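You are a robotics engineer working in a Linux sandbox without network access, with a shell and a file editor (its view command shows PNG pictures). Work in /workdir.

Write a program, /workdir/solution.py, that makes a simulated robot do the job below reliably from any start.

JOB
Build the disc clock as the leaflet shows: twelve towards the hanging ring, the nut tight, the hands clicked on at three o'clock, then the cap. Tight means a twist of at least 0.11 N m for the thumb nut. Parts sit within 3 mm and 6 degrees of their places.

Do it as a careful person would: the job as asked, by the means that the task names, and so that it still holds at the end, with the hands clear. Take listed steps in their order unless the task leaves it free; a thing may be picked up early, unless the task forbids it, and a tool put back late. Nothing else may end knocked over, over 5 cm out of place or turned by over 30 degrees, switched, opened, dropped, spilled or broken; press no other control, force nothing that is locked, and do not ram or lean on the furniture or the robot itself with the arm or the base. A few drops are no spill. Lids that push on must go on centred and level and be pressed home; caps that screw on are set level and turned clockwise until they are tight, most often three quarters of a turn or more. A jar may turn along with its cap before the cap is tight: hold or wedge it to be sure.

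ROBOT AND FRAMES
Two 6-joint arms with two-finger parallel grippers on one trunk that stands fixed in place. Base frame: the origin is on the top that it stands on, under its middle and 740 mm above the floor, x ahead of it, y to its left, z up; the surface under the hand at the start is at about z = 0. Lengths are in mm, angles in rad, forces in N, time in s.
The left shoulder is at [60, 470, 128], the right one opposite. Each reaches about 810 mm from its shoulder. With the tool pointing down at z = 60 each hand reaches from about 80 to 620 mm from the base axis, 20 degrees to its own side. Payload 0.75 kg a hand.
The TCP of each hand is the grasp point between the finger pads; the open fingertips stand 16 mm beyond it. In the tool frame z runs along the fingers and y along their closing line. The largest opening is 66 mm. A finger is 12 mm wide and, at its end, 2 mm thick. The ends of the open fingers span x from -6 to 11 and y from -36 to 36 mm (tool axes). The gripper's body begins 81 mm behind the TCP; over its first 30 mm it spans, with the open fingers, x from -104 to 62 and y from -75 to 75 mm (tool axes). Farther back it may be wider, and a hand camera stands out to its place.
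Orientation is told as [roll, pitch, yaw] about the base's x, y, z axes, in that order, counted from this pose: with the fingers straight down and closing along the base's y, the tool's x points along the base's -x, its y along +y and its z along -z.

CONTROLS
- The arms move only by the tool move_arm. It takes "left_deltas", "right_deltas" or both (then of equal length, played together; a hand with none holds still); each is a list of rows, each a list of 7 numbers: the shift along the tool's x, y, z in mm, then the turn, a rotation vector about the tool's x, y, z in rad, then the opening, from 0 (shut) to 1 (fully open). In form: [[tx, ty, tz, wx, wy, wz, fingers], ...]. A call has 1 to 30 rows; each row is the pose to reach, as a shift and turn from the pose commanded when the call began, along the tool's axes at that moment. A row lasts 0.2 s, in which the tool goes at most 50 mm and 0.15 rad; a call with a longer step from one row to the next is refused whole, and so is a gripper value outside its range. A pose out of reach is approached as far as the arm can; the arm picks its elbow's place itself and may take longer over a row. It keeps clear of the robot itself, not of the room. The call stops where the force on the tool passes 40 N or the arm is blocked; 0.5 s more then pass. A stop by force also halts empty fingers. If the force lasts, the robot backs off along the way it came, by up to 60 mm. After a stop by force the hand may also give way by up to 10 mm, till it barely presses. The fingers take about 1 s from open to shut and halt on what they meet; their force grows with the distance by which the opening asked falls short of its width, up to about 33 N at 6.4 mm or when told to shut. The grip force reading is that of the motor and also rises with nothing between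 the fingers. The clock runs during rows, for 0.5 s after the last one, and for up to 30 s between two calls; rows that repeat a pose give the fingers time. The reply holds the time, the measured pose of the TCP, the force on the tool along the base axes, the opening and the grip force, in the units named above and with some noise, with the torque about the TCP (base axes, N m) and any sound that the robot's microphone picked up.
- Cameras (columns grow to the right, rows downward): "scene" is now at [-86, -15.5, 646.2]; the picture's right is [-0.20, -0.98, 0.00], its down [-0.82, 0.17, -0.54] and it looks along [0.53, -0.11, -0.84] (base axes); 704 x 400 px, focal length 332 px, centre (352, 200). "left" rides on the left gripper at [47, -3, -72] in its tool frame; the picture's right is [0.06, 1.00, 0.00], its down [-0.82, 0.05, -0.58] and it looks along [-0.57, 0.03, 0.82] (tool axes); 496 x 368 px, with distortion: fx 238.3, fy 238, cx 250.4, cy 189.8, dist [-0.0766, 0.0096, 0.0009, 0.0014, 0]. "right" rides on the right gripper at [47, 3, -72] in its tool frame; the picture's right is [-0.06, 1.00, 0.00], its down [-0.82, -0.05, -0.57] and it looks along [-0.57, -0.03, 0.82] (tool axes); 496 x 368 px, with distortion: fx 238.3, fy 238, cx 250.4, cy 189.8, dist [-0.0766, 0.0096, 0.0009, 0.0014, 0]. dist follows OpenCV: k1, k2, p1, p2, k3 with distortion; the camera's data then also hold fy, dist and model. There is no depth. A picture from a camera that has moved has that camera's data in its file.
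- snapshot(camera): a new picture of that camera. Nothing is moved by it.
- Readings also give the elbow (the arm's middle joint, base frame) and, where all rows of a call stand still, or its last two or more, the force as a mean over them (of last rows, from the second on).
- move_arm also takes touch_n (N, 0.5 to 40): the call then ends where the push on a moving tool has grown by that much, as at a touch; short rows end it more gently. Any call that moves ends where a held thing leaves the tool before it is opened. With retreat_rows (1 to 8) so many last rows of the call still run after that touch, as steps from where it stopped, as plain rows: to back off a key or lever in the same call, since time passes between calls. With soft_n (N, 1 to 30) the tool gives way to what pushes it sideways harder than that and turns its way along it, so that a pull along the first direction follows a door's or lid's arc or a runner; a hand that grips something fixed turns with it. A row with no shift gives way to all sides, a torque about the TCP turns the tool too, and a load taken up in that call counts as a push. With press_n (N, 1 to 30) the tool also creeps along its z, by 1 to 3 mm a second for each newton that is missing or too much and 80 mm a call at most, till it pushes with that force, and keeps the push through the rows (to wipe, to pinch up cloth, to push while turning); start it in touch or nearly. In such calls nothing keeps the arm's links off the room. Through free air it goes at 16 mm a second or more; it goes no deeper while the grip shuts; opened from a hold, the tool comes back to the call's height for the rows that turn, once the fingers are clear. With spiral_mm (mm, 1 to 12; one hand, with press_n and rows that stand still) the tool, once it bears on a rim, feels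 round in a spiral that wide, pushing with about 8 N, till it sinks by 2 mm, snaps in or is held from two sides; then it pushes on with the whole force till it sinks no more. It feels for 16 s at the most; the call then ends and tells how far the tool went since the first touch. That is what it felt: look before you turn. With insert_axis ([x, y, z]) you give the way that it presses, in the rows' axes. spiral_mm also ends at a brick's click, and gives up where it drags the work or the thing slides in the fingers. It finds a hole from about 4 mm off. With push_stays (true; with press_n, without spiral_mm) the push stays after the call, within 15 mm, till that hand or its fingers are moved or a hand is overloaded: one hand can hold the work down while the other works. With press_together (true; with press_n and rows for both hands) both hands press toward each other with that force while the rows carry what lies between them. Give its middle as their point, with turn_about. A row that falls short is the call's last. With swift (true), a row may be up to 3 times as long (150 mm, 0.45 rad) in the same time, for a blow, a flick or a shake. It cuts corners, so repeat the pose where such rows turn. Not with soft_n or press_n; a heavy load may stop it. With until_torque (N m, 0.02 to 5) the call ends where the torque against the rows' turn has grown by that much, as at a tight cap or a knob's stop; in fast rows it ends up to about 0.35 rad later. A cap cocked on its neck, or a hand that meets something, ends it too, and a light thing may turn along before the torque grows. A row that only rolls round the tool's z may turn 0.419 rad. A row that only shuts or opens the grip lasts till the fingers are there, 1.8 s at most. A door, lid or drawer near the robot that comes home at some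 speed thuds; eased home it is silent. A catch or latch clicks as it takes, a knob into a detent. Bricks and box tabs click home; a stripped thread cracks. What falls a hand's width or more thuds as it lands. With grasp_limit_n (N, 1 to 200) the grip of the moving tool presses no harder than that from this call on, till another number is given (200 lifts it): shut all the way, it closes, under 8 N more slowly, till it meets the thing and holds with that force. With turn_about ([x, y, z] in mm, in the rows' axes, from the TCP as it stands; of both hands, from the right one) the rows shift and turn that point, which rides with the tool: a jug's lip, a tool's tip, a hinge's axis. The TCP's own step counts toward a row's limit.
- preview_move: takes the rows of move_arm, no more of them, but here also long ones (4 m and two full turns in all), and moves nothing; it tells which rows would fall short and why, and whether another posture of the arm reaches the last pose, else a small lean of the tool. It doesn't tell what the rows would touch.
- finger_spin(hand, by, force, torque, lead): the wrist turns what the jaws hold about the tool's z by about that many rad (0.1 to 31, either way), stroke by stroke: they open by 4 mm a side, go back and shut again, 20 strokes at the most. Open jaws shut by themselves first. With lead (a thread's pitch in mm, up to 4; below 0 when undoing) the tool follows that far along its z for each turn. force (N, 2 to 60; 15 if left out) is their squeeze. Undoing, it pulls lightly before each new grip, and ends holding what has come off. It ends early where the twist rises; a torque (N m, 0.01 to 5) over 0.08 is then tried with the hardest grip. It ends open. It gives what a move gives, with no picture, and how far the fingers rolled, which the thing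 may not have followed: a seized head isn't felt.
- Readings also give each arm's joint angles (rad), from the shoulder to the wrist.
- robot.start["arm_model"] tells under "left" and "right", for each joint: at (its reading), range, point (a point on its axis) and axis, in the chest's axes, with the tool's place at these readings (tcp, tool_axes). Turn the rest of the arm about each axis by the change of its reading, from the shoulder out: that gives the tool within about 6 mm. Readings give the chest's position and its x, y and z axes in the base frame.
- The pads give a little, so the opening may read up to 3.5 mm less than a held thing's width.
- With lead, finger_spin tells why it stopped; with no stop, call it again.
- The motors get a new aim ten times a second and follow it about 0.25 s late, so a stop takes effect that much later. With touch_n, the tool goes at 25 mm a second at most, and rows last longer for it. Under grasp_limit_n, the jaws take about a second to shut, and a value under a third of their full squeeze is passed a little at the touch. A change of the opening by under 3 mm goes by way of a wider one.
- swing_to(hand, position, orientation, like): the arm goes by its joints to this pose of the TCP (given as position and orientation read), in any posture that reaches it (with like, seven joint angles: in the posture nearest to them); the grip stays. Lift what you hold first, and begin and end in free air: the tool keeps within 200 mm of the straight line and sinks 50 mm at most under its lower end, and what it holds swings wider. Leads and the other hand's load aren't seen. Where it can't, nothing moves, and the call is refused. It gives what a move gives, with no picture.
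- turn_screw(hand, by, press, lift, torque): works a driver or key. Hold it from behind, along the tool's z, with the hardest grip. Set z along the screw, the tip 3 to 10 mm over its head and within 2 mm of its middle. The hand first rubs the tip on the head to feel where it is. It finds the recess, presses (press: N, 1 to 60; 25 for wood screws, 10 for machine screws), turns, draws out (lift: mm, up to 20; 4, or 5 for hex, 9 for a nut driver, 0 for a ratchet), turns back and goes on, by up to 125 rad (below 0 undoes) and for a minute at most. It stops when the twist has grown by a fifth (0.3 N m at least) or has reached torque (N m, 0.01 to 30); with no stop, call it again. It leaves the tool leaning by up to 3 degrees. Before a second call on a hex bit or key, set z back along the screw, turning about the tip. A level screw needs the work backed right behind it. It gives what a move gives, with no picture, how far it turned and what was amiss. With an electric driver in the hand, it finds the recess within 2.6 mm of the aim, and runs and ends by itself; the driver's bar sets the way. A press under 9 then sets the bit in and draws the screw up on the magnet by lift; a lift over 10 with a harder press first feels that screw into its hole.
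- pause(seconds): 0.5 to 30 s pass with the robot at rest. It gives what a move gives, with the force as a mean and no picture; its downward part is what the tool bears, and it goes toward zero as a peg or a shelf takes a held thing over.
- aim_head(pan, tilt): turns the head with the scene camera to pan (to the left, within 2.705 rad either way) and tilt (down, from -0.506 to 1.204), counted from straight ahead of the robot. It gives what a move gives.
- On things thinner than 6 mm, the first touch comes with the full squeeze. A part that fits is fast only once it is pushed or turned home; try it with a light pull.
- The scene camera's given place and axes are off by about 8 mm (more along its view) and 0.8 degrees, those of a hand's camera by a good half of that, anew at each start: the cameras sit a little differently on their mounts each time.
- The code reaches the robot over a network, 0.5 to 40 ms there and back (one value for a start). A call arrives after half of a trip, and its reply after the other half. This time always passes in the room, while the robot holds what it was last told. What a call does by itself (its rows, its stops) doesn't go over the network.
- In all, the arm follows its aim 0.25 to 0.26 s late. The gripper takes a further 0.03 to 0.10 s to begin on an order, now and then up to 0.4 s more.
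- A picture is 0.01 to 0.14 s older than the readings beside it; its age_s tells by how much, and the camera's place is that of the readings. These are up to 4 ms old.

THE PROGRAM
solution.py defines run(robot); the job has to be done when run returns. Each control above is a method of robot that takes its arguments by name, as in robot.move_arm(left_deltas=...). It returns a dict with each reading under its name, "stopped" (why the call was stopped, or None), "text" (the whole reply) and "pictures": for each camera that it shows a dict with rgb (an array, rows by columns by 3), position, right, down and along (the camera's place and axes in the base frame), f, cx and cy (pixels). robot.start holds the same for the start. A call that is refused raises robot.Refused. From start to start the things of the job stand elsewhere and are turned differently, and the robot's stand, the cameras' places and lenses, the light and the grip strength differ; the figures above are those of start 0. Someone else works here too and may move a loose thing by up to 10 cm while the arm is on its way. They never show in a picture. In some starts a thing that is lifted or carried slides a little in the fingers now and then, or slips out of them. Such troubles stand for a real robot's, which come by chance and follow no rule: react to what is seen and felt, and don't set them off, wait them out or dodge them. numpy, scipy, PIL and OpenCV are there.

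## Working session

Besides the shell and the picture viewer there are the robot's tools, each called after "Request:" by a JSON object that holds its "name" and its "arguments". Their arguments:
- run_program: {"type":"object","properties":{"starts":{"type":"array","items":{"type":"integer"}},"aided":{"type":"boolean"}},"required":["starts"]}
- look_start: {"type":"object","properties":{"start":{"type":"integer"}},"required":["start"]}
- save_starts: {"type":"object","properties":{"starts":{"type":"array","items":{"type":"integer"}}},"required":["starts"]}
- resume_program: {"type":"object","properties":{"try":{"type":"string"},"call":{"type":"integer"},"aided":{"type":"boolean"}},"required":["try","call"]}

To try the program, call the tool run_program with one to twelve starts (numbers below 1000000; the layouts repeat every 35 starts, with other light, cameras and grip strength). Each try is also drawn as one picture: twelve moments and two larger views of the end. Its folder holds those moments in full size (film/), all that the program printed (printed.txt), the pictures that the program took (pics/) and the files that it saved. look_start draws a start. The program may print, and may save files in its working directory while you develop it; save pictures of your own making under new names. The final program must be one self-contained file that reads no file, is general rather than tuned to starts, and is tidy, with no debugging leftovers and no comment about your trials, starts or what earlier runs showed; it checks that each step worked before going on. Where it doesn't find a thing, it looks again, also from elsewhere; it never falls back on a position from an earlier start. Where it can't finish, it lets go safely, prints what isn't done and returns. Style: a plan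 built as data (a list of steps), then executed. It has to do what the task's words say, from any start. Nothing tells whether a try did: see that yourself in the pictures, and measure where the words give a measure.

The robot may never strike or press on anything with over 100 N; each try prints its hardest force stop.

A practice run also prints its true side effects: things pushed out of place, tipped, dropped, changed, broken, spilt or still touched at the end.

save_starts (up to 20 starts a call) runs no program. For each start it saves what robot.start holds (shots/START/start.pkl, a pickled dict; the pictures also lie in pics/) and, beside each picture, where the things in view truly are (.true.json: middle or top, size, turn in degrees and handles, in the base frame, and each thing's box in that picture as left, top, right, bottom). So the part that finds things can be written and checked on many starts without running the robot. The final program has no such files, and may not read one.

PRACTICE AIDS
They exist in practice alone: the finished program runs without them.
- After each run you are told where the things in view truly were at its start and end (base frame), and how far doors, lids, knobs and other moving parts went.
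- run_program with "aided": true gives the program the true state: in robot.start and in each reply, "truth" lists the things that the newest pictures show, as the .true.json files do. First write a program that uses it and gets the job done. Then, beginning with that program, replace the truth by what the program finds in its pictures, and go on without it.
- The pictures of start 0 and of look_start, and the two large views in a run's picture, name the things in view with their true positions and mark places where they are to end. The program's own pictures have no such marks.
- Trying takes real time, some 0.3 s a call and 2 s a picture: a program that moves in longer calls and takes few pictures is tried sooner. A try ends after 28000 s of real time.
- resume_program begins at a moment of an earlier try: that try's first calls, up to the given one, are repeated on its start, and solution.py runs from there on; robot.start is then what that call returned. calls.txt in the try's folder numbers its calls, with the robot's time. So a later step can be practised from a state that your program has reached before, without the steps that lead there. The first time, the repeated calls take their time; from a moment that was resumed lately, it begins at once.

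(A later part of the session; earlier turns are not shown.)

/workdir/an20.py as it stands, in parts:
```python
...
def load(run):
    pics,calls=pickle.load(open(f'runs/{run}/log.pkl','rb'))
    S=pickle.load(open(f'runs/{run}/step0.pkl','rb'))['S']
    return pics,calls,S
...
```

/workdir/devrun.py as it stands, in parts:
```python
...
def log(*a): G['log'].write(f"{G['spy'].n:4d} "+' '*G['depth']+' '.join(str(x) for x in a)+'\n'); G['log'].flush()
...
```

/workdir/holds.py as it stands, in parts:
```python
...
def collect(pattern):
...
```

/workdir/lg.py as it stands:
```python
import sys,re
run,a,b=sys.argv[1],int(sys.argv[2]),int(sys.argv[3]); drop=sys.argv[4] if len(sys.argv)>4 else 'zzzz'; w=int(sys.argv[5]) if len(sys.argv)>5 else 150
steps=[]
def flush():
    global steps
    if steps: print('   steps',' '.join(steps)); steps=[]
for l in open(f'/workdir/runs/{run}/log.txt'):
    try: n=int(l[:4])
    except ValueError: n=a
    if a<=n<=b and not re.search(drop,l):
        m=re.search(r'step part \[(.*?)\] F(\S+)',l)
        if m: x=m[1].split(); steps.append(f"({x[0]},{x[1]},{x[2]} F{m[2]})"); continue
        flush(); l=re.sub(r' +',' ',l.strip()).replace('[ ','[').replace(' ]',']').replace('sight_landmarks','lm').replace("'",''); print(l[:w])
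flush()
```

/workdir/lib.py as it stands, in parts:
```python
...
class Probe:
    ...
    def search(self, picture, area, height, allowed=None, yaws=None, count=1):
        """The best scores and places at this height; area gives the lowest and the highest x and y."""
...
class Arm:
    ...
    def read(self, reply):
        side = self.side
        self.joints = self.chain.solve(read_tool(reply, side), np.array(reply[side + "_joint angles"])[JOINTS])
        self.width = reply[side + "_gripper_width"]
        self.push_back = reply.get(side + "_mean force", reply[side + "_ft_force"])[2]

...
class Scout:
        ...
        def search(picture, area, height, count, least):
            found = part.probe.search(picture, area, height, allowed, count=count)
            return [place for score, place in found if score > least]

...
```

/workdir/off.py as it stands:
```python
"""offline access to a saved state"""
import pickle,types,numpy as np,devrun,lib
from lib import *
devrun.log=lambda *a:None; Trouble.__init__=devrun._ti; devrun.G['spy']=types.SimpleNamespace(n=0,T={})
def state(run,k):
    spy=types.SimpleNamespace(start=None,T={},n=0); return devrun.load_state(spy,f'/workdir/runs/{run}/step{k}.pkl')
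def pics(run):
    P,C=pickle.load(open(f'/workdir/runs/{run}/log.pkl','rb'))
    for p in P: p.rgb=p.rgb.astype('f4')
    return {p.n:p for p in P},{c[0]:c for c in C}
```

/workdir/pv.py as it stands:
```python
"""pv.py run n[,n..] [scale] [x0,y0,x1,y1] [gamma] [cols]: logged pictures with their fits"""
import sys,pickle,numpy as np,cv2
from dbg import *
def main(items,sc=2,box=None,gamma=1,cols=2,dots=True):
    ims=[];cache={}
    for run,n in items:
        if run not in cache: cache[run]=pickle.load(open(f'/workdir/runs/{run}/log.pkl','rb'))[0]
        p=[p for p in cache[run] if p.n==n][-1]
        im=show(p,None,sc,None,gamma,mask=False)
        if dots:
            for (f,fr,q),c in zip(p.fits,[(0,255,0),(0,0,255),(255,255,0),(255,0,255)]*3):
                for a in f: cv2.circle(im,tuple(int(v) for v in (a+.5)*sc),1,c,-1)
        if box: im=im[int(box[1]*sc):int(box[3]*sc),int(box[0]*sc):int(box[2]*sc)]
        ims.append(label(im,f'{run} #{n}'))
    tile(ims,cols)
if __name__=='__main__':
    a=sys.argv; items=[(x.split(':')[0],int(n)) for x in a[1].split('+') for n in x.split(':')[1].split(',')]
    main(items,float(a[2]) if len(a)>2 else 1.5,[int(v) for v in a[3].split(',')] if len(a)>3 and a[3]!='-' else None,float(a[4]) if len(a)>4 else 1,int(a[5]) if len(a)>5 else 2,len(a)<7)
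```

```bash
cd /workdir && cat > tw2.py <<'E'
import re,sys,glob,pickle,gc
import devrun
for d in sorted(glob.glob('runs/04[0-9]_start*')):
    if not any(k in d for k in sys.argv[1:]): continue
    try: L=open(d+'/log.txt').read().split('\n')
    except: continue
    tw=[(int(l.split()[0]),)+re.search(r'twist_nut (\S+) (\w+) before: nut (\S+) dial (\S+) .*F(\S+) T(\S+)',l).groups() for l in L if 'twist_nut' in l and 'before' in l]
    if not tw: continue
    C={c[0]:c for c in pickle.load(open(d+'/log.pkl','rb'))[1]}
    g=C[tw[0][0]-2][3]['right_grasp_force']
    sk=[re.search(r' y(\S+) ',l).group(1) for l in L if 'inspect dial' in l and int(l.split()[0])>tw[-1][0]][:1]
    n0=int(tw[0][3]) if tw[0][3]!='None' else 0
    print(d[5:],f'g{g:.0f}',' '.join(f"{'+' if t[2]=='True' else '-'}{(int(t[3])-n0+180)%360-180 if t[3]!='None' else '?'}/{t[4]}"+('' if t[2]=='True' else f'({t[6][1:]})') for t in tw),'| skew',[round(float(s)+3.2,1) for s in sk])
    del C; gc.collect()
E
python3 tw2.py 040 042 045 047 048 | cut -c1-260
```

```text
040_start40 g24 -0/3(.13) +-18/-1 +-18/-1 | skew [-1.5]
040_start51 g22 -0/1(.12) +-11/-1 +-12/-1 | skew [-0.8]
040_start65 g33 +0/2 +-8/1 | skew [-0.8]
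040_start67 g34 +0/3 +-15/1 | skew [1.0]
040_start68 g29 +0/3 +-17/1 | skew [0.5]
042_start35 g20 -0/3(.11) --12/1(.15) --14/0(.17) --17/-2(.13) --19/-3(.11) +-20/-3 --21/-3(.10) +-22/-4 | skew [-3.4]
042_start37 g33 +0/4 +-11/2 | skew [2.2]
042_start38 g21 +0/2 --8/0(.17) +-12/-1 | skew [-1.8]
042_start42 g22 -0/2(.14) +-14/-1 +-15/-1 | skew [-0.5]
042_start44 g33 +0/2 +-13/1 | skew [0.8]
042_start45 g30 +0/2 +-9/1 | skew [0.8]
042_start47 g33 +0/3 +-12/1 | skew [0.1]
042_start48 g34 +0/2 +-9/1 | skew [0.2]
042_start62 g33 +0/3 +-16/0 | skew [-0.9]
045_start106 g32 +0/3 +-9/2 | skew [1.7]
045_start109 g33 +0/3 +-9/2 | skew [2.1]
045_start123 g31 -0/4(.13) +-16/2 +-18/1 | skew [1.1]
045_start124 g33 +0/3 +-14/2 | skew [0.5]
045_start125 g33 +0/3 +-11/2 | skew [0.7]
045_start127 g30 +0/3 +-14/1 | skew [0.2]
045_start128 g33 +0/3 +-10/1 | skew [0.5]
045_start129 g33 +0/5 +-13/3 | skew [2.1]
045_start133 g23 -0/2(.19) +-15/0 --16/-1(.21) +-18/-2 | skew [-3.8]
045_start134 g33 -0/2(0.17) +1/3 +-16/1 | skew [0.9]
045_start135 g33 +0/4 +-14/2 | skew [0.2]
047_start140 g33 +0/3 +-15/1 | skew [0.9]
047_start143 g33 +0/2 +-11/1 | skew [-0.3]
047_start145 g34 +0/3 +-14/1 | skew [-0.3]
047_start148 g33 +0/3 +-14/2 | skew [0.7]
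047_start150 g33 +0/1 +-8/1 | skew [-0.5]
047_start153 g27 +0/2 +-8/1 | skew [-0.2]
047_start156 g33 +0/2 +-8/-1 +6/4 +-9/-2 | skew [-1.1]
047_start161 g31 +0/2 +-16/0 | skew [0.3]
047_start165 g33 +0/2 +-15/0 | skew [0.0]
047_start167 g33 +0/3 +-7/1 | skew [0.0]
047_start172 g32 +0/3 +-14/2 | skew [-0.3]
047_start173 g28 +0/3 --12/1(.14) +-16/0 | skew [-0.8]
048_start174 g31 +0/3 +-20/1 | skew [-0.1]
048_start175 g33 +0/2 +-16/1 | skew [0.0]
048_start176 g21 -0/3(.18) --10/1(.17) --13/0(.10) +-14/0 --15/-1(.12) --16/-1(.18) --18/-3(.20) --18/-2(.04) --19/-4(.16) --21/-4(.14) --22/-5(.19) +-24/-6 --23/-5(.15) --25/-6(.06) +-25/-6 +-26/-6 | skew [-6.7]
048_start177 g31 +0/3 +-15/1 | skew [0.8]
048_start178 g33 +0/4 +-11/2 | skew [1.1]
048_start179 g31 +0/4 +-13/1 | skew [1.2]
048_start180 g32 -0/3(.12) +-13/0 +-15/0 | skew [-0.5]
048_start181 g27 +0/2 --7/1(.18) +-11/0 | skew [-0.9]
048_start182 g33 +0/2 +-7/1 | skew [0.7]
048_start183 g21 -0/2(.08) --5/1(.08) --8/0(.04) --9/-1(.06) --11/-2(.04) --12/-2(.05) +-14/-3 +-14/-3 | skew [-3.5]
048_start184 g33 +0/2 +-12/1 | skew [0.0]
048_start185 g33 +0/2 +-4/2 | skew [1.0]
```

```bash
cd /workdir && python3 lg.py 048_start184 360 452 'sight_landmarks.*xxx|fit |search|fallen_ways|step' 200 | cut -c1-175 | head -90
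```

```text
360 travel right [143.8 -21.2 108.7] J5 2.52 err [-1.6 2.6 1.1] clr [47. 300. 99. 900.] w13.0
362 grip 0 part [-5.9 -38.2 90.4] F1.0 T-0.04 w0.0
364 TROUBLE test drop
365 travel right [137.7 -31. 125.] J5 0.03 err [-1.2 -0.3 0.9] clr [38. 324. 99. 915.] w66.1
366 lm #366 right {plaque: 73} pl [146.2 21.7 0.] y88.6 t0.0 <[147.8 20. 0.] y89 t0>
367 travel right [135.1 -12.9 103.8] J5 1.52 err [-3.1 -0.1 -0.4] clr [43. 286. 99. 896.] w66.1
368 lm #368 right {board: 37, plaque: 64} pl [146.2 21.6 0.] y88.6 t0.0 <[147.8 20. 0.] y89 t0>
369 travel right [141.9 -22. 104.7] J5 -0.02 err [0.9 0.1 0.7] clr [44. 334. 99. 902.] w66.1
370 lm #370 right {plaque: 68} pl [146.2 21.7 0.] y88.5 t0.0 <[147.8 20. 0.] y89 t0>
370 study_fallen [143.1 -13.5 43.1] y-95 t7 <[145. -15.5 38.] y-94 t12>
371 travel right [143.2 -14. 128.2] J5 0.03 err [0.1 -0.7 -1.4] clr [41. 341. 99. 899.] w66.1
372 lm #372 right {plaque: 106} pl [146.2 21.7 0.] y88.5 t0.0 <[147.8 20. 0.] y89 t0>
372 locate hour hand [143.2 -13.1 38.3] y-94.4 t0.3 <[145. -15.5 38.] y-94 t12> probe 1.00
372 pick_up > hour hand
374 travel right [144.1 -16. 76.8] J5 2.72 err [-1.5 0.7 -0.2] clr [39. 295. 99. 889.] w29.9
375 lm #375 right {board: 31, plaque: 45} pl [146.2 21.6 0.] y88.5 t0.0 <[147.8 20. 0.] y89 t0>
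375 locate hour hand [143. -14.2 39.] y-94.4 t0.3 <[145. -15.5 38.] y-94 t12> probe 1.00
377 land [0.1 0.2 0.7] tip [143.9 -16.9 54.2] F0.7 T0.00 w29.9
380 push 0 tip [144.8 -17.6 41.5] F0.1 T-0.05 w29.9
380 come_down err [0.9 -0.7 -0.] tip [144.8 -17.6 41.5] F0.1 T-0.05 w29.9
381 grip 0 tip [144.3 -17.7 41.5] F-0.1 T0.01 w13.0
382 go err [0.3 -1.4 0.5] part [-3.1 -36.4 53.5] F-1.8 T0.05 w13.0
383 check_hold > was [3.8 0. 18.5] y-159.5 t0.6 truth-in-tool [1.3 2.3 20.] <[146. -16.5 52.] y-94 t12>
383 check_hold [3.6 -0.3 18.4] y-160.7 t1.2 w13.0
383 put_on > hour hand
384 travel right [149.9 23. 103.3] J5 1.10 err [-0.6 0.4 -2.9] clr [62. 327. 99. 857.] w13.0
385 lm #385 right {plaque: 52} pl [146.1 21.5 0.] y88.5 t0.0 <[147.8 20. 0.] y89 t0>
385 check_hold > was [3.6 -0.3 18.4] y-160.7 t1.2 truth-in-tool [2.7 -2.2 19.5] <[146.5 20.5 81.] y-2 t11>
385 check_hold [3.6 -0.2 18.2] y-160.8 t1.6 w13.0
393 land [0.2 0.5 -0.5] part [0.3 1. 76.4] F-0.8 T0.00 w13.0
394 lm #394 right {plaque: 50} pl [146.1 21.5 0.] y88.5 t0.0 <[147.8 20. 0.] y89 t0>
394 check_hold > was [3.6 -0.2 18.2] y-160.8 t1.6 truth-in-tool [2.2 -2.7 19.4] <[148.5 20.5 75.] y-2 t10>
394 check_hold [3.5 -0.3 18.1] y-160.8 t1.9 w13.0
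394 is_as_believed True part [0.4 0.8 76.3] F-0.8 T0.00 w13.0
394 lower > hour hand
400 wiggle [0.4 2.3 72.7] (1.5,) part [-3. -2. 68.3] F0.6 T-0.06 w13.0
409 push 3 part [-1.4 -1.5 51.8] F1.6 T-0.01 w13.0
410 push 5 part [-1.3 -1.4 50.5] F4.5 T0.00 w13.0
411 push 7 part [-1.8 -1.4 49.9] F11.8 T-0.02 w13.0
412 push 10 part [-1.8 -1.1 49.4] F14.1 T-0.01 w13.0
413 push 13 part [-1.8 -1.1 49.] F14.9 T-0.02 w13.0
414 push 3 part [-1.6 -1.1 49.2] F5.7 T-0.06 w13.0
419 wiggle [-1.6 -1.1 49.2] (2.2,) part [-1.8 -1.3 50.5] F2.9 T0.00 w13.0
420 push 3 part [-1.8 -1.6 50.5] F2.3 T0.00 w13.0
421 push 5 part [-1.9 -1.7 50.2] F8.4 T0.04 w13.0
422 push 7 part [-2.3 -1.6 49.8] F9.7 T0.01 w13.0
423 push 10 part [-2.4 -1.5 49.6] F12.2 T-0.01 w13.0
424 push 13 part [-2.4 -1.5 49.] F14.6 T-0.01 w13.0
425 push 3 part [-2.2 -1.5 49.] F5.2 T-0.03 w13.0
430 wiggle [-2.2 -1.5 49.] (3.0,) part [0.8 -1. 50.3] F4.3 T0.02 w13.0
431 push 3 part [0.7 -1.1 50.4] F3.9 T-0.03 w13.0
432 push 5 part [0.8 -1. 50.3] F6.1 T-0.01 w13.0
433 push 7 part [0.4 -1. 49.6] F10.1 T-0.06 w13.0
434 push 10 part [0.4 -1.1 49.2] F11.9 T-0.02 w13.0
435 push 13 part [0.3 -1.2 49.] F14.2 T-0.02 w13.0
436 push 3 part [0.4 -1.2 49.1] F5.5 T-0.06 w13.0
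441 wiggle [0.4 -1.2 49.1] (3.0,) part [-1.4 -1.5 50.2] F6.7 T0.04 w13.0
442 push 3 part [-1.4 -1.8 50.2] F5.3 T0.02 w13.0
443 push 5 part [-1.4 -1.9 50.1] F8.2 T0.06 w13.0
444 push 7 part [-2. -2.5 50.] F7.3 T-0.01 w13.0
445 push 10 part [-2.1 -2.4 49.8] F10.5 T-0.03 w13.0
446 push 13 part [-2.3 -2.5 49.5] F14.3 T-0.02 w13.0
447 push 7 part [-2.2 -2.5 49.3] F10.2 T-0.09 w13.0
448 push 10 part [-2.1 -2.6 49.1] F12.3 T-0.04 w13.0
449 push 13 part [-1.8 -2.5 48.8] F14.5 T-0.07 w13.0
450 push 3 part [-1.8 -3.3 48.6] F2.7 T0.01 w13.0
450 TROUBLE the hour hand does not go on
450 lay_down > hour hand
451 travel right [230. -210. 114.] J5 1.03 err [0.6 -0.2 2.3] clr [222. 138. 84. 1035.] w13.0
452 lm #452 right {board: 35} pl [146.1 21.7 0.] y88.4 t0.0 <[173.1 -34. -2.] y84 t5>
File "/workdir/devrun.py", line 132, in main
if t: raise t
^^^^^^^
File "/workdir/lib.py", line 2127, in perform
action(builder, *arguments)
~~~~~~^^^^^^^^^^^^^^^^^^^^^
File "/workdir/lib.py", line 1854, in mount
self.put_on(arm, part)
~~~~~~~~~~~^^^^^^^^^^^
File "/workdir/ex8.py", line 17, in put_on
put(b,arm,part)
~~~^^^^^^^^^^^^
File "/workdir/devrun.py", line 35, in g
try: r=f(self,*a,**k)
~^^^^^^^^^^^^^
File "/workdir/lib.py", line 1887, in put_on
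self.travel(arm, raised(goal(part.entry + 12, spin), CARRY - 14))
~~~~~~~~~~~^^^^^^^^^^^^^^^^^^^^^^^^^^^^^^^^^^^^^^^^^^^^^^^^^^^^^^
File "/workdir/devrun.py", line 35, in g
try: r=f(self,*a,**k)
```

```bash
cd /workdir && python3 lg.py 048_start180 419 463 'sight_landmarks|fit |search|fallen_ways|step|File|\^\^|~~' 200 | cut -c1-175 | head -50; python3 - <<'E'
from off import *
np.set_printoptions(precision=2)
for run,ns in (('048_start180',range(452,464)),('048_start176',[763,764,765,766,767,768,800,801,802,834,835,836,837,838])):
    P,C=pics(run); print(run)
    for n in ns:
        r=C[n][3]
        if 'right_joint angles' in r: print(n,C[n][1],np.array(r['right_joint angles']),np.array(r['right_position']).round(),str(r.get('stopped'))[:20],[str(v)[:90] for k,v in r.items() if 'reach' in k])
b=state('048_start180',14); print(b.survey.chains['right'].limits.T)
E
```

```text
419 TROUBLE test drop
420 travel right [191.3 -6. 125.] J5 -0.05 err [-1. 0.5 1.1] clr [85. 360. 99. 888.] w66.0
422 travel right [178.4 -4.6 106.7] J5 0.40 err [0.5 -0.2 1.5] clr [84. 334. 99. 887.] w66.0
424 travel right [189.2 -4.4 107.] J5 -1.10 err [1. -0.4 0.7] clr [78. 308. 99. 884.] w66.0
425 study_fallen [183.4 1.3 45.9] y-40 t87 <[171.1 1.5 35.] y-41 t90>
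425 move_fallen >
426 travel right [181.1 3.2 83.9] J5 -1.17 err [-2.6 0. -0.1] clr [64. 312. 99. 873.] w16.7
431 land [1.2 -2.1 -1.8] tip [-17.8 -15.6 58.1] F0.1 T0.00 w16.7
434 push 0 tip [-17. -13.9 48.8] F-0.4 T0.01 w16.7
434 come_down err [2. -0.4 0.9] tip [-17. -13.9 48.8] F-0.4 T0.01 w16.7
435 grip 0 tip [-16.9 -10.8 55.3] F0.6 T0.02 w0.0
435 TROUBLE the fingers did not get hold of the hour hand
436 grip 11.0 tip [-17.1 -10.6 55.1] F0.7 T0.03 w11.1
437 go err [0.4 0.6 -0.2] tip [-16.7 -10.1 72.9] F-2.0 T-0.05 w11.1
438 travel right [182.2 -10.2 125.] J5 -0.04 err [-1.1 -0.2 -0.8] clr [76. 354. 99. 892.] w65.6
440 travel right [180.1 -7.3 103.3] J5 0.46 err [0.9 0.3 -0.] clr [88. 328. 99. 888.] w65.6
442 travel right [191.2 -6.9 103.7] J5 -1.15 err [-0.7 1.2 0.3] clr [74. 307. 99. 884.] w65.6
443 study_fallen [185. -1.4 42.7] y-43 t179 <[173.4 -1.1 38.] y-43 t180>
443 move_fallen >
444 travel right [171.6 -15.6 72.6] J5 -2.22 err [-0.9 -0.1 -0.5] clr [50. 266. 99. 942.] w24.0
449 land [-0.6 -0.1 -0.4] tip [178.8 -7.5 51.] F0.3 T-0.02 w24.0
453 push 0 tip [-16.4 -15.5 41.8] F0.0 T-0.02 w24.0
453 come_down err [0.5 4.3 1.] tip [-16.4 -15.5 41.8] F0.0 T-0.02 w24.0
454 grip 0 tip [-16.9 -15.8 41.6] F0.2 T-0.01 w13.8
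455 go err [-0.6 -0.2 1.9] part [-22.7 -25.5 59.9] F-1.0 T0.03 w13.8
455 lay_down > hour hand
456 travel right [230. -210. 114.] J5 -2.29 err [0.5 0.2 1.2] clr [200. 142. 99. 1037.] w13.8
459 !! right hand out of reach, approached as far as the arm can: row 10 (row 10: joint 4 at its end (1 is at the shoulder); short by 6.0 mm and 0.035 rad)
459 TROUBLE the right arm was stopped (row 10 (row 10: joint 4 at its end (1 is at the shoulder); short by 6.0 mm and 0.035 rad))
459 lay_down > hour hand
461 !! right hand out of reach, approached as far as the arm can: row 19 (row 19: the arm cant take that pose from this posture; short by 14.0 mm and 0.052
461 TROUBLE the right arm was stopped (row 19 (row 19: the arm cant take that pose from this posture; short by 14.0 mm and 0.052 rad))
461 lay_down > hour hand
462 !! right hand out of reach, approached as far as the arm can: row 6 (row 6: the arm cant take that pose from this posture; short by 12.0 mm and 0.052 ra
462 TROUBLE the right arm was stopped (row 6 (row 6: the arm cant take that pose from this posture; short by 12.0 mm and 0.052 rad))
462 lay_down > hour hand
463 !! right hand out of reach, approached as far as the arm can: row 25 (row 25: joint 4 at its end (1 is at the shoulder); short by 6.0 mm and 0.035 rad)
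463 TROUBLE the right arm was stopped (row 25 (row 25: joint 4 at its end (1 is at the shoulder); short by 6.0 mm and 0.035 rad))
463 Traceback (most recent call last):
if t: raise t
builder.recover()
self.lay_down(arm)
try: r=f(self,*a,**k)
picture = self.view(arm, home, CARRY, roll=arm.joints[5])
self.approach(arm, spot, height, roll, back)
self.travel(arm, min(choices, key=lambda choice: self.room.strain(arm, choice[0], roll) + choice[1])[0])
try: r=f(self,*a,**k)
arm.follow(best[1], hold=3)
raise Trouble(f"the {self.side} arm was stopped ({stopped})")
lib.Trouble: the right arm was stopped (row 25 (row 25: joint 4 at its end (1 is at the shoulder); short by 6.0 mm and 0.035 rad))
048_start180
452 move_arm [ 1.46  0.31  0.    1.84 -0.51  0.67 -2.22] [175.  -9.  57.] None []
453 move_arm [ 1.45  0.31  0.    1.84 -0.51  0.67 -2.23] [175.  -8.  57.] None []
454 move_arm [ 1.45  0.31  0.    1.84 -0.5   0.67 -2.23] [174.  -9.  57.] None []
455 move_arm [ 1.47  0.26  0.    1.86 -0.49  0.7  -2.24] [169. -18.  70.] None []
456 move_arm [ 1.01 -0.09  0.    2.06 -0.03  1.2  -2.29] [ 226. -216.  116.] None []
458 move_arm [ 1.09 -0.37  0.    2.72 -1.72  0.14  1.67] [ 224. -213.   82.] None []
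459 move_arm [ 1.01 -0.26  0.    2.8  -3.05  0.23  2.94] [ 223. -220.   51.] None ['row 10 (row 10: joint 4 at its end (1 is at the shoulder); short by 6.0 mm and 0.035 rad)']
460 move_arm [ 0.99 -0.32  0.    2.7   0.01  0.14 -0.13] [ 216. -232.   50.] None []
461 move_arm [ 0.99 -0.38  0.    2.77  0.7  -0.   -0.83] [ 218. -232.   65.] None ["row 19 (row 19: the arm can't take that pose from this posture; short by 14.0 mm and 0.052"]
462 move_arm [ 0.95 -0.42  0.    2.76  0.66  0.   -0.79] [ 229. -232.   79.] None ["row 6 (row 6: the arm can't take that pose from this posture; short by 12.0 mm and 0.052 r"]
463 move_arm [ 0.92 -0.49  0.    2.72  0.12  0.12 -0.29] [ 236. -237.   98.] None ['row 25 (row 25: joint 4 at its end (1 is at the shoulder); short by 6.0 mm and 0.035 rad)']
048_start176
763 move_arm [1.03 0.16 0.   2.14 0.68 0.81 1.33] [ 167. -116.   38.] None []
764 move_arm [1.32 0.13 0.   1.8  0.01 1.21 1.45] [ 154. -102.  113.] None []
766 move_arm [ 1.09 -0.39  0.    2.9  -0.07 -0.24  0.08] [ 182. -229.   57.] None ['row 26 (row 26: joint 4, 6 at its end (1 is at the shoulder); short by 7.0 mm and 0.052 ra']
767 move_arm [ 1.11 -0.57  0.    2.85 -0.1  -0.    0.12] [ 179. -231.   87.] None ["row 7 (row 7: the arm can't take that pose from this posture; short by 9.0 mm and 0.0 rad)"]
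768 move_arm [ 1.32  0.13  0.    1.8   0.01  1.21 -0.3 ] [ 152. -101.  114.] None []
801 move_arm [ 1.1  -0.22  0.    2.5  -1.56  0.01  1.54] [ 230. -140.  108.] None []
802 move_arm [ 1.1  -0.22  0.    2.5  -1.56  0.    1.54] [ 230. -139.  108.] None ["row 1 (row 1: the arm can't take that pose from this posture; short by 6.0 mm and 0.035 ra"]
834 move_arm [ 1.11 -0.2   0.    2.18  0.01  1.15  0.7 ] [ 182. -220.  116.] None []
836 move_arm [ 1.09 -0.45  0.    2.94  3.04  0.21 -3.05] [ 175. -241.   56.] None ['row 23 (row 23: joint 4, 6 at its end (1 is at the shoulder); short by 7.0 mm and 0.052 ra']
837 move_arm [ 1.1  -0.53  0.    2.84  0.12  0.1  -0.11] [ 173. -240.   68.] None []
838 move_arm [ 1.11 -0.62  0.    2.91  0.04 -0.02 -0.03] [ 173. -242.   83.] None ["row 19 (row 19: the arm can't take that pose from this posture; short by 3.0 mm and 0.0 ra"]
[[-3.05 -1.82  0.03 -3.05 -1.83 -3.05]
 [ 3.05  1.22  3.11  3.05  2.2   3.05]]
```

```bash
cd /workdir && python3 lg.py 048_start177 372 424 'lm |fit |step|File|\^\^|~~|fallen_ways.*(0\.[0-5]. .*){4}' 200 | cut -c1-175 | head -60; python3 lg.py 048_start178 483 490 'lm |fit |step|File|\^\^|~~' 200 | grep -E 'study|TROUBLE' | cut -c1-175 | head;  python3 lg.py 048_start182 450 520 'lm |fit |step|File|\^\^|~~' 200 | grep -E 'study|TROUBLE|move_fallen|grip|come_down' | cut -c1-175 | head -30
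```

```text
372 grip 0 part [-18.6 -79.4 92.4] F0.8 T0.03 w0.0
374 TROUBLE test drop
375 travel right [109.1 -115.4 125.] J5 0.02 err [0. -1. 3.9] clr [66. 234. 99. 1003.] w65.9
376 lm #376 right {board: 61, plaque: 50} pl [129.8 -21.2 0.] y-30.1 t0.0 <[133.2 -19.5 0.] y-30 t0>
376 search #376 0.97[105. -43.] 0.48[133. -43.] 0.47[161. -35.] 0.47[109. -31.] 0.38[137. -145.] 0.36[137. -123.] 0.32[149. -125.] 0.31[41. -119.]
376 fallen_ways #376 [103.5 -66. 45.8] y141 t89 38/1:0.60 38/3:0.58 38/0:0.43 38/2:0.36
376 fallen_ways #376 [133. -60.9 42.6] y151 t18 38/0:0.61 38/2:0.58 38/3:0.56 38/1:0.50
376 fallen_ways #376 [144.2 -63.7 46.] y134 t87 38/3:0.55 38/1:0.54 38/2:0.53 38/0:0.52
376 fallen_ways #376 [104.2 -67.4 45.5] y62 t91 38/3:0.63 38/1:0.62 38/2:0.49 38/0:0.47
376 fallen_ways #376 [136.6 -141.2 17.3] y-179 t80 9/1:0.53 9/3:0.52 9/2:0.22 9/0:0.21
376 fallen_ways #376 [146.3 -125.8 4.1] y150 t17 0/0:0.31 0/2:0.28 0/1:0.27 0/3:0.20
376 fallen_ways #376 [146.5 -126. 4.1] y145 t163 0/2:0.29 0/0:0.28 0/1:0.27 0/3:0.21
376 fallen_ways #376 [38.8 -118.9 7.7] y87 t90 0/3:0.31 0/0:0.26 0/1:0.26 0/2:0.23
377 travel right [171.1 -61.8 125.] J5 -1.02 err [-0. 1.3 0.7] clr [49. 250. 99. 941.] w65.9
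378 lm #378 right {board: 12, plaque: 63} pl [129.8 -21.2 0.] y-30.1 t0.0 <[133.2 -19.5 0.] y-30 t0>
378 search #378 0.55[161. -39.] 0.50[149. 5.] 0.48[133. -63.] 0.47[103. -7.] 0.47[163. -7.] 0.46[131. 19.] 0.45[111. 11.] 0.40[117. -51.]
378 fallen_ways #378 [166.2 -30.6 46.1] y-119 t85 38/1:0.69 38/3:0.60 38/2:0.56 38/0:0.54
378 fallen_ways #378 [138.7 -63.6 42.4] y154 t176 38/2:0.56 38/0:0.52 38/1:0.52 38/3:0.48
378 fallen_ways #378 [112.2 -2.2 41.1] y-29 t158 38/2:0.46 38/3:0.45 38/1:0.42 38/0:0.41
378 fallen_ways #378 [163.5 -16.6 42.5] y-102 t14 38/0:0.62 38/2:0.58 38/1:0.53 38/3:0.53
378 fallen_ways #378 [126.9 14.2 42.] y-25 t162 38/2:0.68 20/2:0.67 38/0:0.65 38/1:0.60
378 fallen_ways #378 [118.6 7.3 45.9] y-123 t90 38/3:0.64 20/0:0.61 20/3:0.60 38/1:0.60
378 fallen_ways #378 [123.4 -56.5 46.3] y12 t85 38/3:0.52 38/2:0.46 38/0:0.46 38/1:0.45
380 travel right [88.8 -73.1 125.] J5 2.19 err [0.8 1. 0.9] clr [26. 227. 99. 962.] w65.9
381 lm #381 right {board: 69, plaque: 69} pl [129.8 -21.3 0.] y-30.1 t0.0 <[133.2 -19.5 0.] y-30 t0>
381 search #381 0.45[88. 11.] 0.45[104. -3.] 0.42[112. 19.] 0.38[122. -113.] 0.38[100. -19.] 0.36[118. -49.] 0.35[132. -55.] 0.34[86. -29.]
381 fallen_ways #381 [83.8 5.5 42.] y8 t18 38/0:0.57 38/2:0.54 38/3:0.52 38/1:0.51
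381 fallen_ways #381 [96.7 -9.2 45.7] y-91 t91 38/3:0.51 38/1:0.47 38/0:0.43 38/2:0.40
381 fallen_ways #381 [112.3 18.2 42.3] y159 t178 38/2:0.62 38/0:0.60 38/3:0.48 38/1:0.47
381 fallen_ways #381 [142.3 -125.7 4.3] y-0 t14 0/0:0.32 0/3:0.30 0/2:0.25 0/1:0.24
381 fallen_ways #381 [96.8 -29.7 42.2] y-57 t162 38/2:0.55 38/0:0.54 38/3:0.48 38/1:0.47
381 fallen_ways #381 [130.7 -55.4 42.2] y-158 t17 38/0:0.53 38/3:0.51 38/1:0.48 38/2:0.44
381 fallen_ways #381 [88.3 -36.4 42.3] y132 t19 38/0:0.52 38/2:0.49 38/3:0.46 38/1:0.43
383 travel right [76.6 -151.2 125.] J5 -1.53 err [-0.7 -0.3 -1.2] clr [69. 144. 99. 1035.] w65.9
384 lm #384 right {board: 59, plaque: 12} pl [129.8 -21.4 0.] y-30.1 t0.0 <[133.2 -19.5 0.] y-30 t0>
384 search #384 0.52[38. -102.] 0.43[84. -170.] 0.39[46. -122.] 0.35[86. -192.] 0.31[126. -122.] 0.30[60. -80.] 0.29[96. -172.] 0.28[104. -194.]
384 fallen_ways #384 [38.7 -100.4 7.6] y-129 t85 0/1:0.64 0/3:0.50 0/0:0.35 0/2:0.32
384 fallen_ways #384 [93. -174.7 17.] y-179 t81 9/3:0.36 9/1:0.33 9/0:0.27 17/0:0.27
384 fallen_ways #384 [43.7 -120.8 7.6] y105 t91 0/3:0.32 0/0:0.31 0/1:0.30 0/2:0.28
384 fallen_ways #384 [78.7 -188.8 15.7] y1 t98 9/3:0.31 9/1:0.29 9/0:0.22 9/2:0.21
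384 fallen_ways #384 [133.4 -125.7 3.9] y138 t162 0/2:0.19 0/0:0.19 0/1:0.15 0/3:0.15
386 travel right [146.1 -146.5 125.] J5 1.56 err [-1.5 1.1 -1.3] clr [120. 161. 99. 1020.] w65.9
387 lm #387 right {board: 42, plaque: 38} pl [129.8 -21.5 0.] y-30.1 t0.0 <[133.2 -19.5 0.] y-30 t0>
387 search #387 0.41[133. -220.] 0.40[135. -146.] 0.39[135. -124.] 0.37[161. -124.] 0.36[91. -168.] 0.34[149. -126.] 0.32[91. -192.] 0.30[107. -168.]
387 fallen_ways #387 [131.8 -217.2 13.1] y-93 t18 9/0:0.28 9/2:0.26 9/3:0.26 17/0:0.25
387 fallen_ways #387 [136.2 -140.6 16.1] y-1 t95 9/3:0.55 9/1:0.55 9/2:0.27 9/0:0.26
387 fallen_ways #387 [134. -116.3 8.5] y152 t77 0/1:0.35 0/0:0.28 0/2:0.28 0/3:0.24
387 fallen_ways #387 [149.6 -127.2 24.2] y156 t164 20/2:0.31 20/1:0.30 0/0:0.29 0/1:0.29
387 fallen_ways #387 [156.3 -122.9 8.1] y155 t79 0/1:0.29 0/0:0.29 0/2:0.28 0/3:0.22
387 fallen_ways #387 [94.7 -183.9 14.8] y-177 t107 9/1:0.47 9/3:0.30 9/2:0.20 9/0:0.19
388 travel right [111.2 -100.5 100.] J5 0.01 err [0.4 -0.3 -0.] clr [53. 251. 99. 978.] w65.9
389 lm #389 right {board: 55, plaque: 36} pl [129.8 -21.7 0.] y-30.1 t0.0 <[133.2 -19.5 0.] y-30 t0>
389 search #389 0.41[141. -125.]
389 locate hour hand None <[43.7 -99.4 -4.] y-127 t90>
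389 locate hour hand None <[43.7 -99.4 -4.] y-127 t90>
390 travel right [108.4 -120.3 140.] J5 0.01 err [-0.2 0.1 2.3] clr [65. 230. 99. 1010.] w65.9
391 lm #391 right {board: 63, plaque: 67} pl [129.8 -21.7 0.] y-30.1 t0.0 <[133.2 -19.5 0.] y-30 t0>
391 search #391 0.44[176. 100.] 0.43[34. 50.]
392 travel right [280. -330. 220.] J5 0.58 err [-2.2 0.3 -0.4] clr [335. 140. 45. 1068.] w65.9
393 lm #393 scene {board: 127, plaque: 117} pl [130.2 -21.7 0.] y-30.2 t0.0 <[133.2 -19.5 0.] y-30 t0>
483 TROUBLE test drop
489 study_fallen [171.6 -52.7 4.3] y-9 t11 <[169.8 -51.2 -1.] y-9 t12>
489 TROUBLE the minute hand lies where the fingers have no room
450 TROUBLE test drop
460 study_fallen [138.5 -69.3 5.] y6 t12 <[133.7 -68. 11.] y7 t5>
460 move_fallen >
460 TROUBLE the minute hand lies where the fingers have no room
484 come_down err [-1.2 2.1 16.] tip [125. -71. 20.] F6.5 T0.06 w30.0
485 grip 0 tip [126.4 -70.5 19.3] F1.9 T0.05 w0.0
485 TROUBLE the fingers did not get hold of the minute hand
486 grip 11.0 tip [126.3 -69.1 19.3] F3.6 T0.02 w10.8
494 study_fallen [147.9 -78. 4.5] y2 t13 <[141.5 -75.9 -6.] y2 t17>
494 move_fallen >
494 TROUBLE the minute hand lies where the fingers have no room
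501 study_fallen [144.4 -77. 13.2] y2 t16 <[141.5 -75.9 -6.] y2 t17>
501 move_fallen >
508 come_down err [0.8 -0.1 0.8] tip [147.8 -75.6 12.5] F-0.5 T0.01 w24.2
509 grip 0 tip [148.3 -74.6 12.9] F-0.1 T0.02 w13.2
516 TROUBLE the right arm was stopped (stopped in row 9 (right hand): the held thing left the tool; the commanded pose is now the measured one)
517 grip 11.0 tip [227. -160.5 35.3] F-0.2 T0.02 w11.0
```

```bash
cd /workdir && python3 pv.py 048_start177:384+048_start178:489+048_start182:460,494+048_start184:375,394 1.3 - 1 3; python3 lg.py 048_start177 393 424 'lm |fit |step|File|\^\^|~~|fallen_ways' 200 | cut -c1-175 | head -60
```

```text
393 lm #393 scene {board: 127, plaque: 117} pl [130.2 -21.7 0.] y-30.2 t0.0 <[133.2 -19.5 0.] y-30 t0>
393 search #393 0.42[44. -350.] 0.38[80. -350.] 0.37[74. -190.]
394 travel right [40.7 -325.2 100.] J5 0.01 err [1. -0.3 -1.5] clr [196. 24. 99. 1195.] w65.9
395 lm #395 right {board: 71, plaque: 16} pl [130.2 -21.7 0.] y-30.2 t0.0 <[133.2 -19.5 0.] y-30 t0>
395 search #395 0.63[74. -362.]
395 locate hour hand None <[43.7 -99.4 -4.] y-127 t90>
395 locate hour hand None <[43.7 -99.4 -4.] y-127 t90>
396 travel right [127.1 -41.5 140.] J5 0.00 err [2.1 0.6 0.3] clr [31. 312. 99. 933.] w65.9
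397 lm #397 right {plaque: 93} pl [130.1 -21.7 0.] y-30.2 t0.0 <[133.2 -19.5 0.] y-30 t0>
397 search #397 0.58[156. -40.] 0.56[146. 8.] 0.50[102. -6.]
398 travel right [156.2 -39.7 128.2] J5 0.01 err [0.4 1.3 0.1] clr [60. 320. 99. 924.] w65.9
399 lm #399 right {plaque: 93} pl [130.1 -21.7 0.] y-30.2 t0.0 <[133.2 -19.5 0.] y-30 t0>
399 search #399 0.55[158. -40.]
399 locate hour hand None <[43.7 -99.4 -4.] y-127 t90>
399 locate hour hand None <[43.7 -99.4 -4.] y-127 t90>
400 travel right [146.2 8.3 128.2] J5 0.02 err [-0.7 1.2 1.9] clr [40. 364. 99. 882.] w65.9
401 lm #401 right {plaque: 80} pl [130.1 -21.7 0.] y-30.2 t0.0 <[133.2 -19.5 0.] y-30 t0>
401 search #401 0.53[116. 20.]
401 locate hour hand None <[43.7 -99.4 -4.] y-127 t90>
401 locate hour hand None <[43.7 -99.4 -4.] y-127 t90>
402 travel right [116.1 15. 128.2] J5 0.49 err [0.2 0.8 2.5] clr [30. 340. 99. 878.] w65.9
403 lm #403 right {plaque: 76} pl [130.1 -21.7 0.] y-30.2 t0.0 <[133.2 -19.5 0.] y-30 t0>
403 search #403 0.51[116. 20.]
403 locate hour hand None <[43.7 -99.4 -4.] y-127 t90>
403 locate hour hand None <[43.7 -99.4 -4.] y-127 t90>
404 travel right [129.1 -260.9 150.] J5 0.03 err [-3.1 -1.5 0.1] clr [174. 95. 99. 1137.] w65.9
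405 lm #405 right {board: 100, plaque: 15} pl [130.2 -21.7 0.] y-30.2 t0.0 <[133.2 -19.5 0.] y-30 t0>
405 search #405 0.52[182. -68.] 0.45[122. 110.] 0.44[148. -114.]
406 travel right [182. -68. 110.] J5 0.02 err [0.5 -2.1 -2.7] clr [92. 297. 99. 941.] w65.9
407 lm #407 right {plaque: 67} pl [130.2 -21.7 0.] y-30.2 t0.0 <[133.2 -19.5 0.] y-30 t0>
407 search #407 0.51[192. -48.]
407 locate hour hand None <[43.7 -99.4 -4.] y-127 t90>
407 locate hour hand None <[43.7 -99.4 -4.] y-127 t90>
408 travel right [119.3 85.1 100.] J5 0.01 err [-2.5 1.5 3.7] clr [57. 437. 99. 797.] w65.9
409 lm #409 right {plaque: 45} pl [130.1 -21.7 0.] y-30.2 t0.0 <[133.2 -19.5 0.] y-30 t0>
409 search #409 0.28[118. 112.]
409 locate hour hand None <[43.7 -99.4 -4.] y-127 t90>
410 travel right [148. -114. 110.] J5 0.01 err [1.7 -0.7 -1.7] clr [85. 244. 99. 987.] w65.9
411 lm #411 right {board: 57, plaque: 23} pl [130.1 -21.8 0.] y-30.2 t0.0 <[133.2 -19.5 0.] y-30 t0>
411 search #411 0.40[160. -128.]
411 locate hour hand None <[43.7 -99.4 -4.] y-127 t90>
411 locate hour hand None <[43.7 -99.4 -4.] y-127 t90>
412 travel right [179.2 -382.1 150.] J5 -2.24 err [-3. 0.9 -0.2] clr [310. 22. 99. 1136.] w65.9
413 lm #413 right {board: 82} pl [130.1 -21.8 0.] y-30.2 t0.0 <[133.2 -19.5 0.] y-30 t0>
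413 search #413 0.53[100. -364.] 0.51[64. -364.] 0.42[144. -398.]
415 travel right [117.7 -317.3 100.] J5 0.02 err [-1.9 -1.7 -1.2] clr [217. 40. 99. 1169.] w65.9
416 lm #416 right {board: 81, plaque: 10} pl [130.1 -21.7 0.] y-30.2 t0.0 <[133.2 -19.5 0.] y-30 t0>
416 search #416 0.33[108. -362.]
416 locate hour hand None <[43.7 -99.4 -4.] y-127 t90>
417 travel right [65.9 -314. 100.] J5 -0.01 err [2.2 0.3 -0.2] clr [184. 35. 99. 1185.] w65.9
418 lm #418 right {board: 92, plaque: 26} pl [130.1 -21.7 0.] y-30.2 t0.0 <[133.2 -19.5 0.] y-30 t0>
418 search #418 0.42[90. -358.]
418 locate hour hand None <[43.7 -99.4 -4.] y-127 t90>
418 locate hour hand None <[43.7 -99.4 -4.] y-127 t90>
419 travel right [182. -365.6 100.] J5 0.00 err [-0.7 1. -1.6] clr [302. 40. 91. 1123.] w65.9
420 lm #420 right {board: 40} pl [130.1 -21.6 0.] y-30.2 t0.0 <[133.2 -19.5 0.] y-30 t0>
420 search #420 0.23[164. -368.]
420 locate hour hand None <[43.7 -99.4 -4.] y-127 t90>
421 travel right [19.2 -261.5 150.] J5 0.02 err [-0. 1.1 -0.5] clr [127. 91. 99. 1142.] w65.9
422 lm #422 right {board: 36, plaque: 20} pl [130.1 -21.6 0.] y-30.2 t0.0 <[133.2 -19.5 0.] y-30 t0>
```

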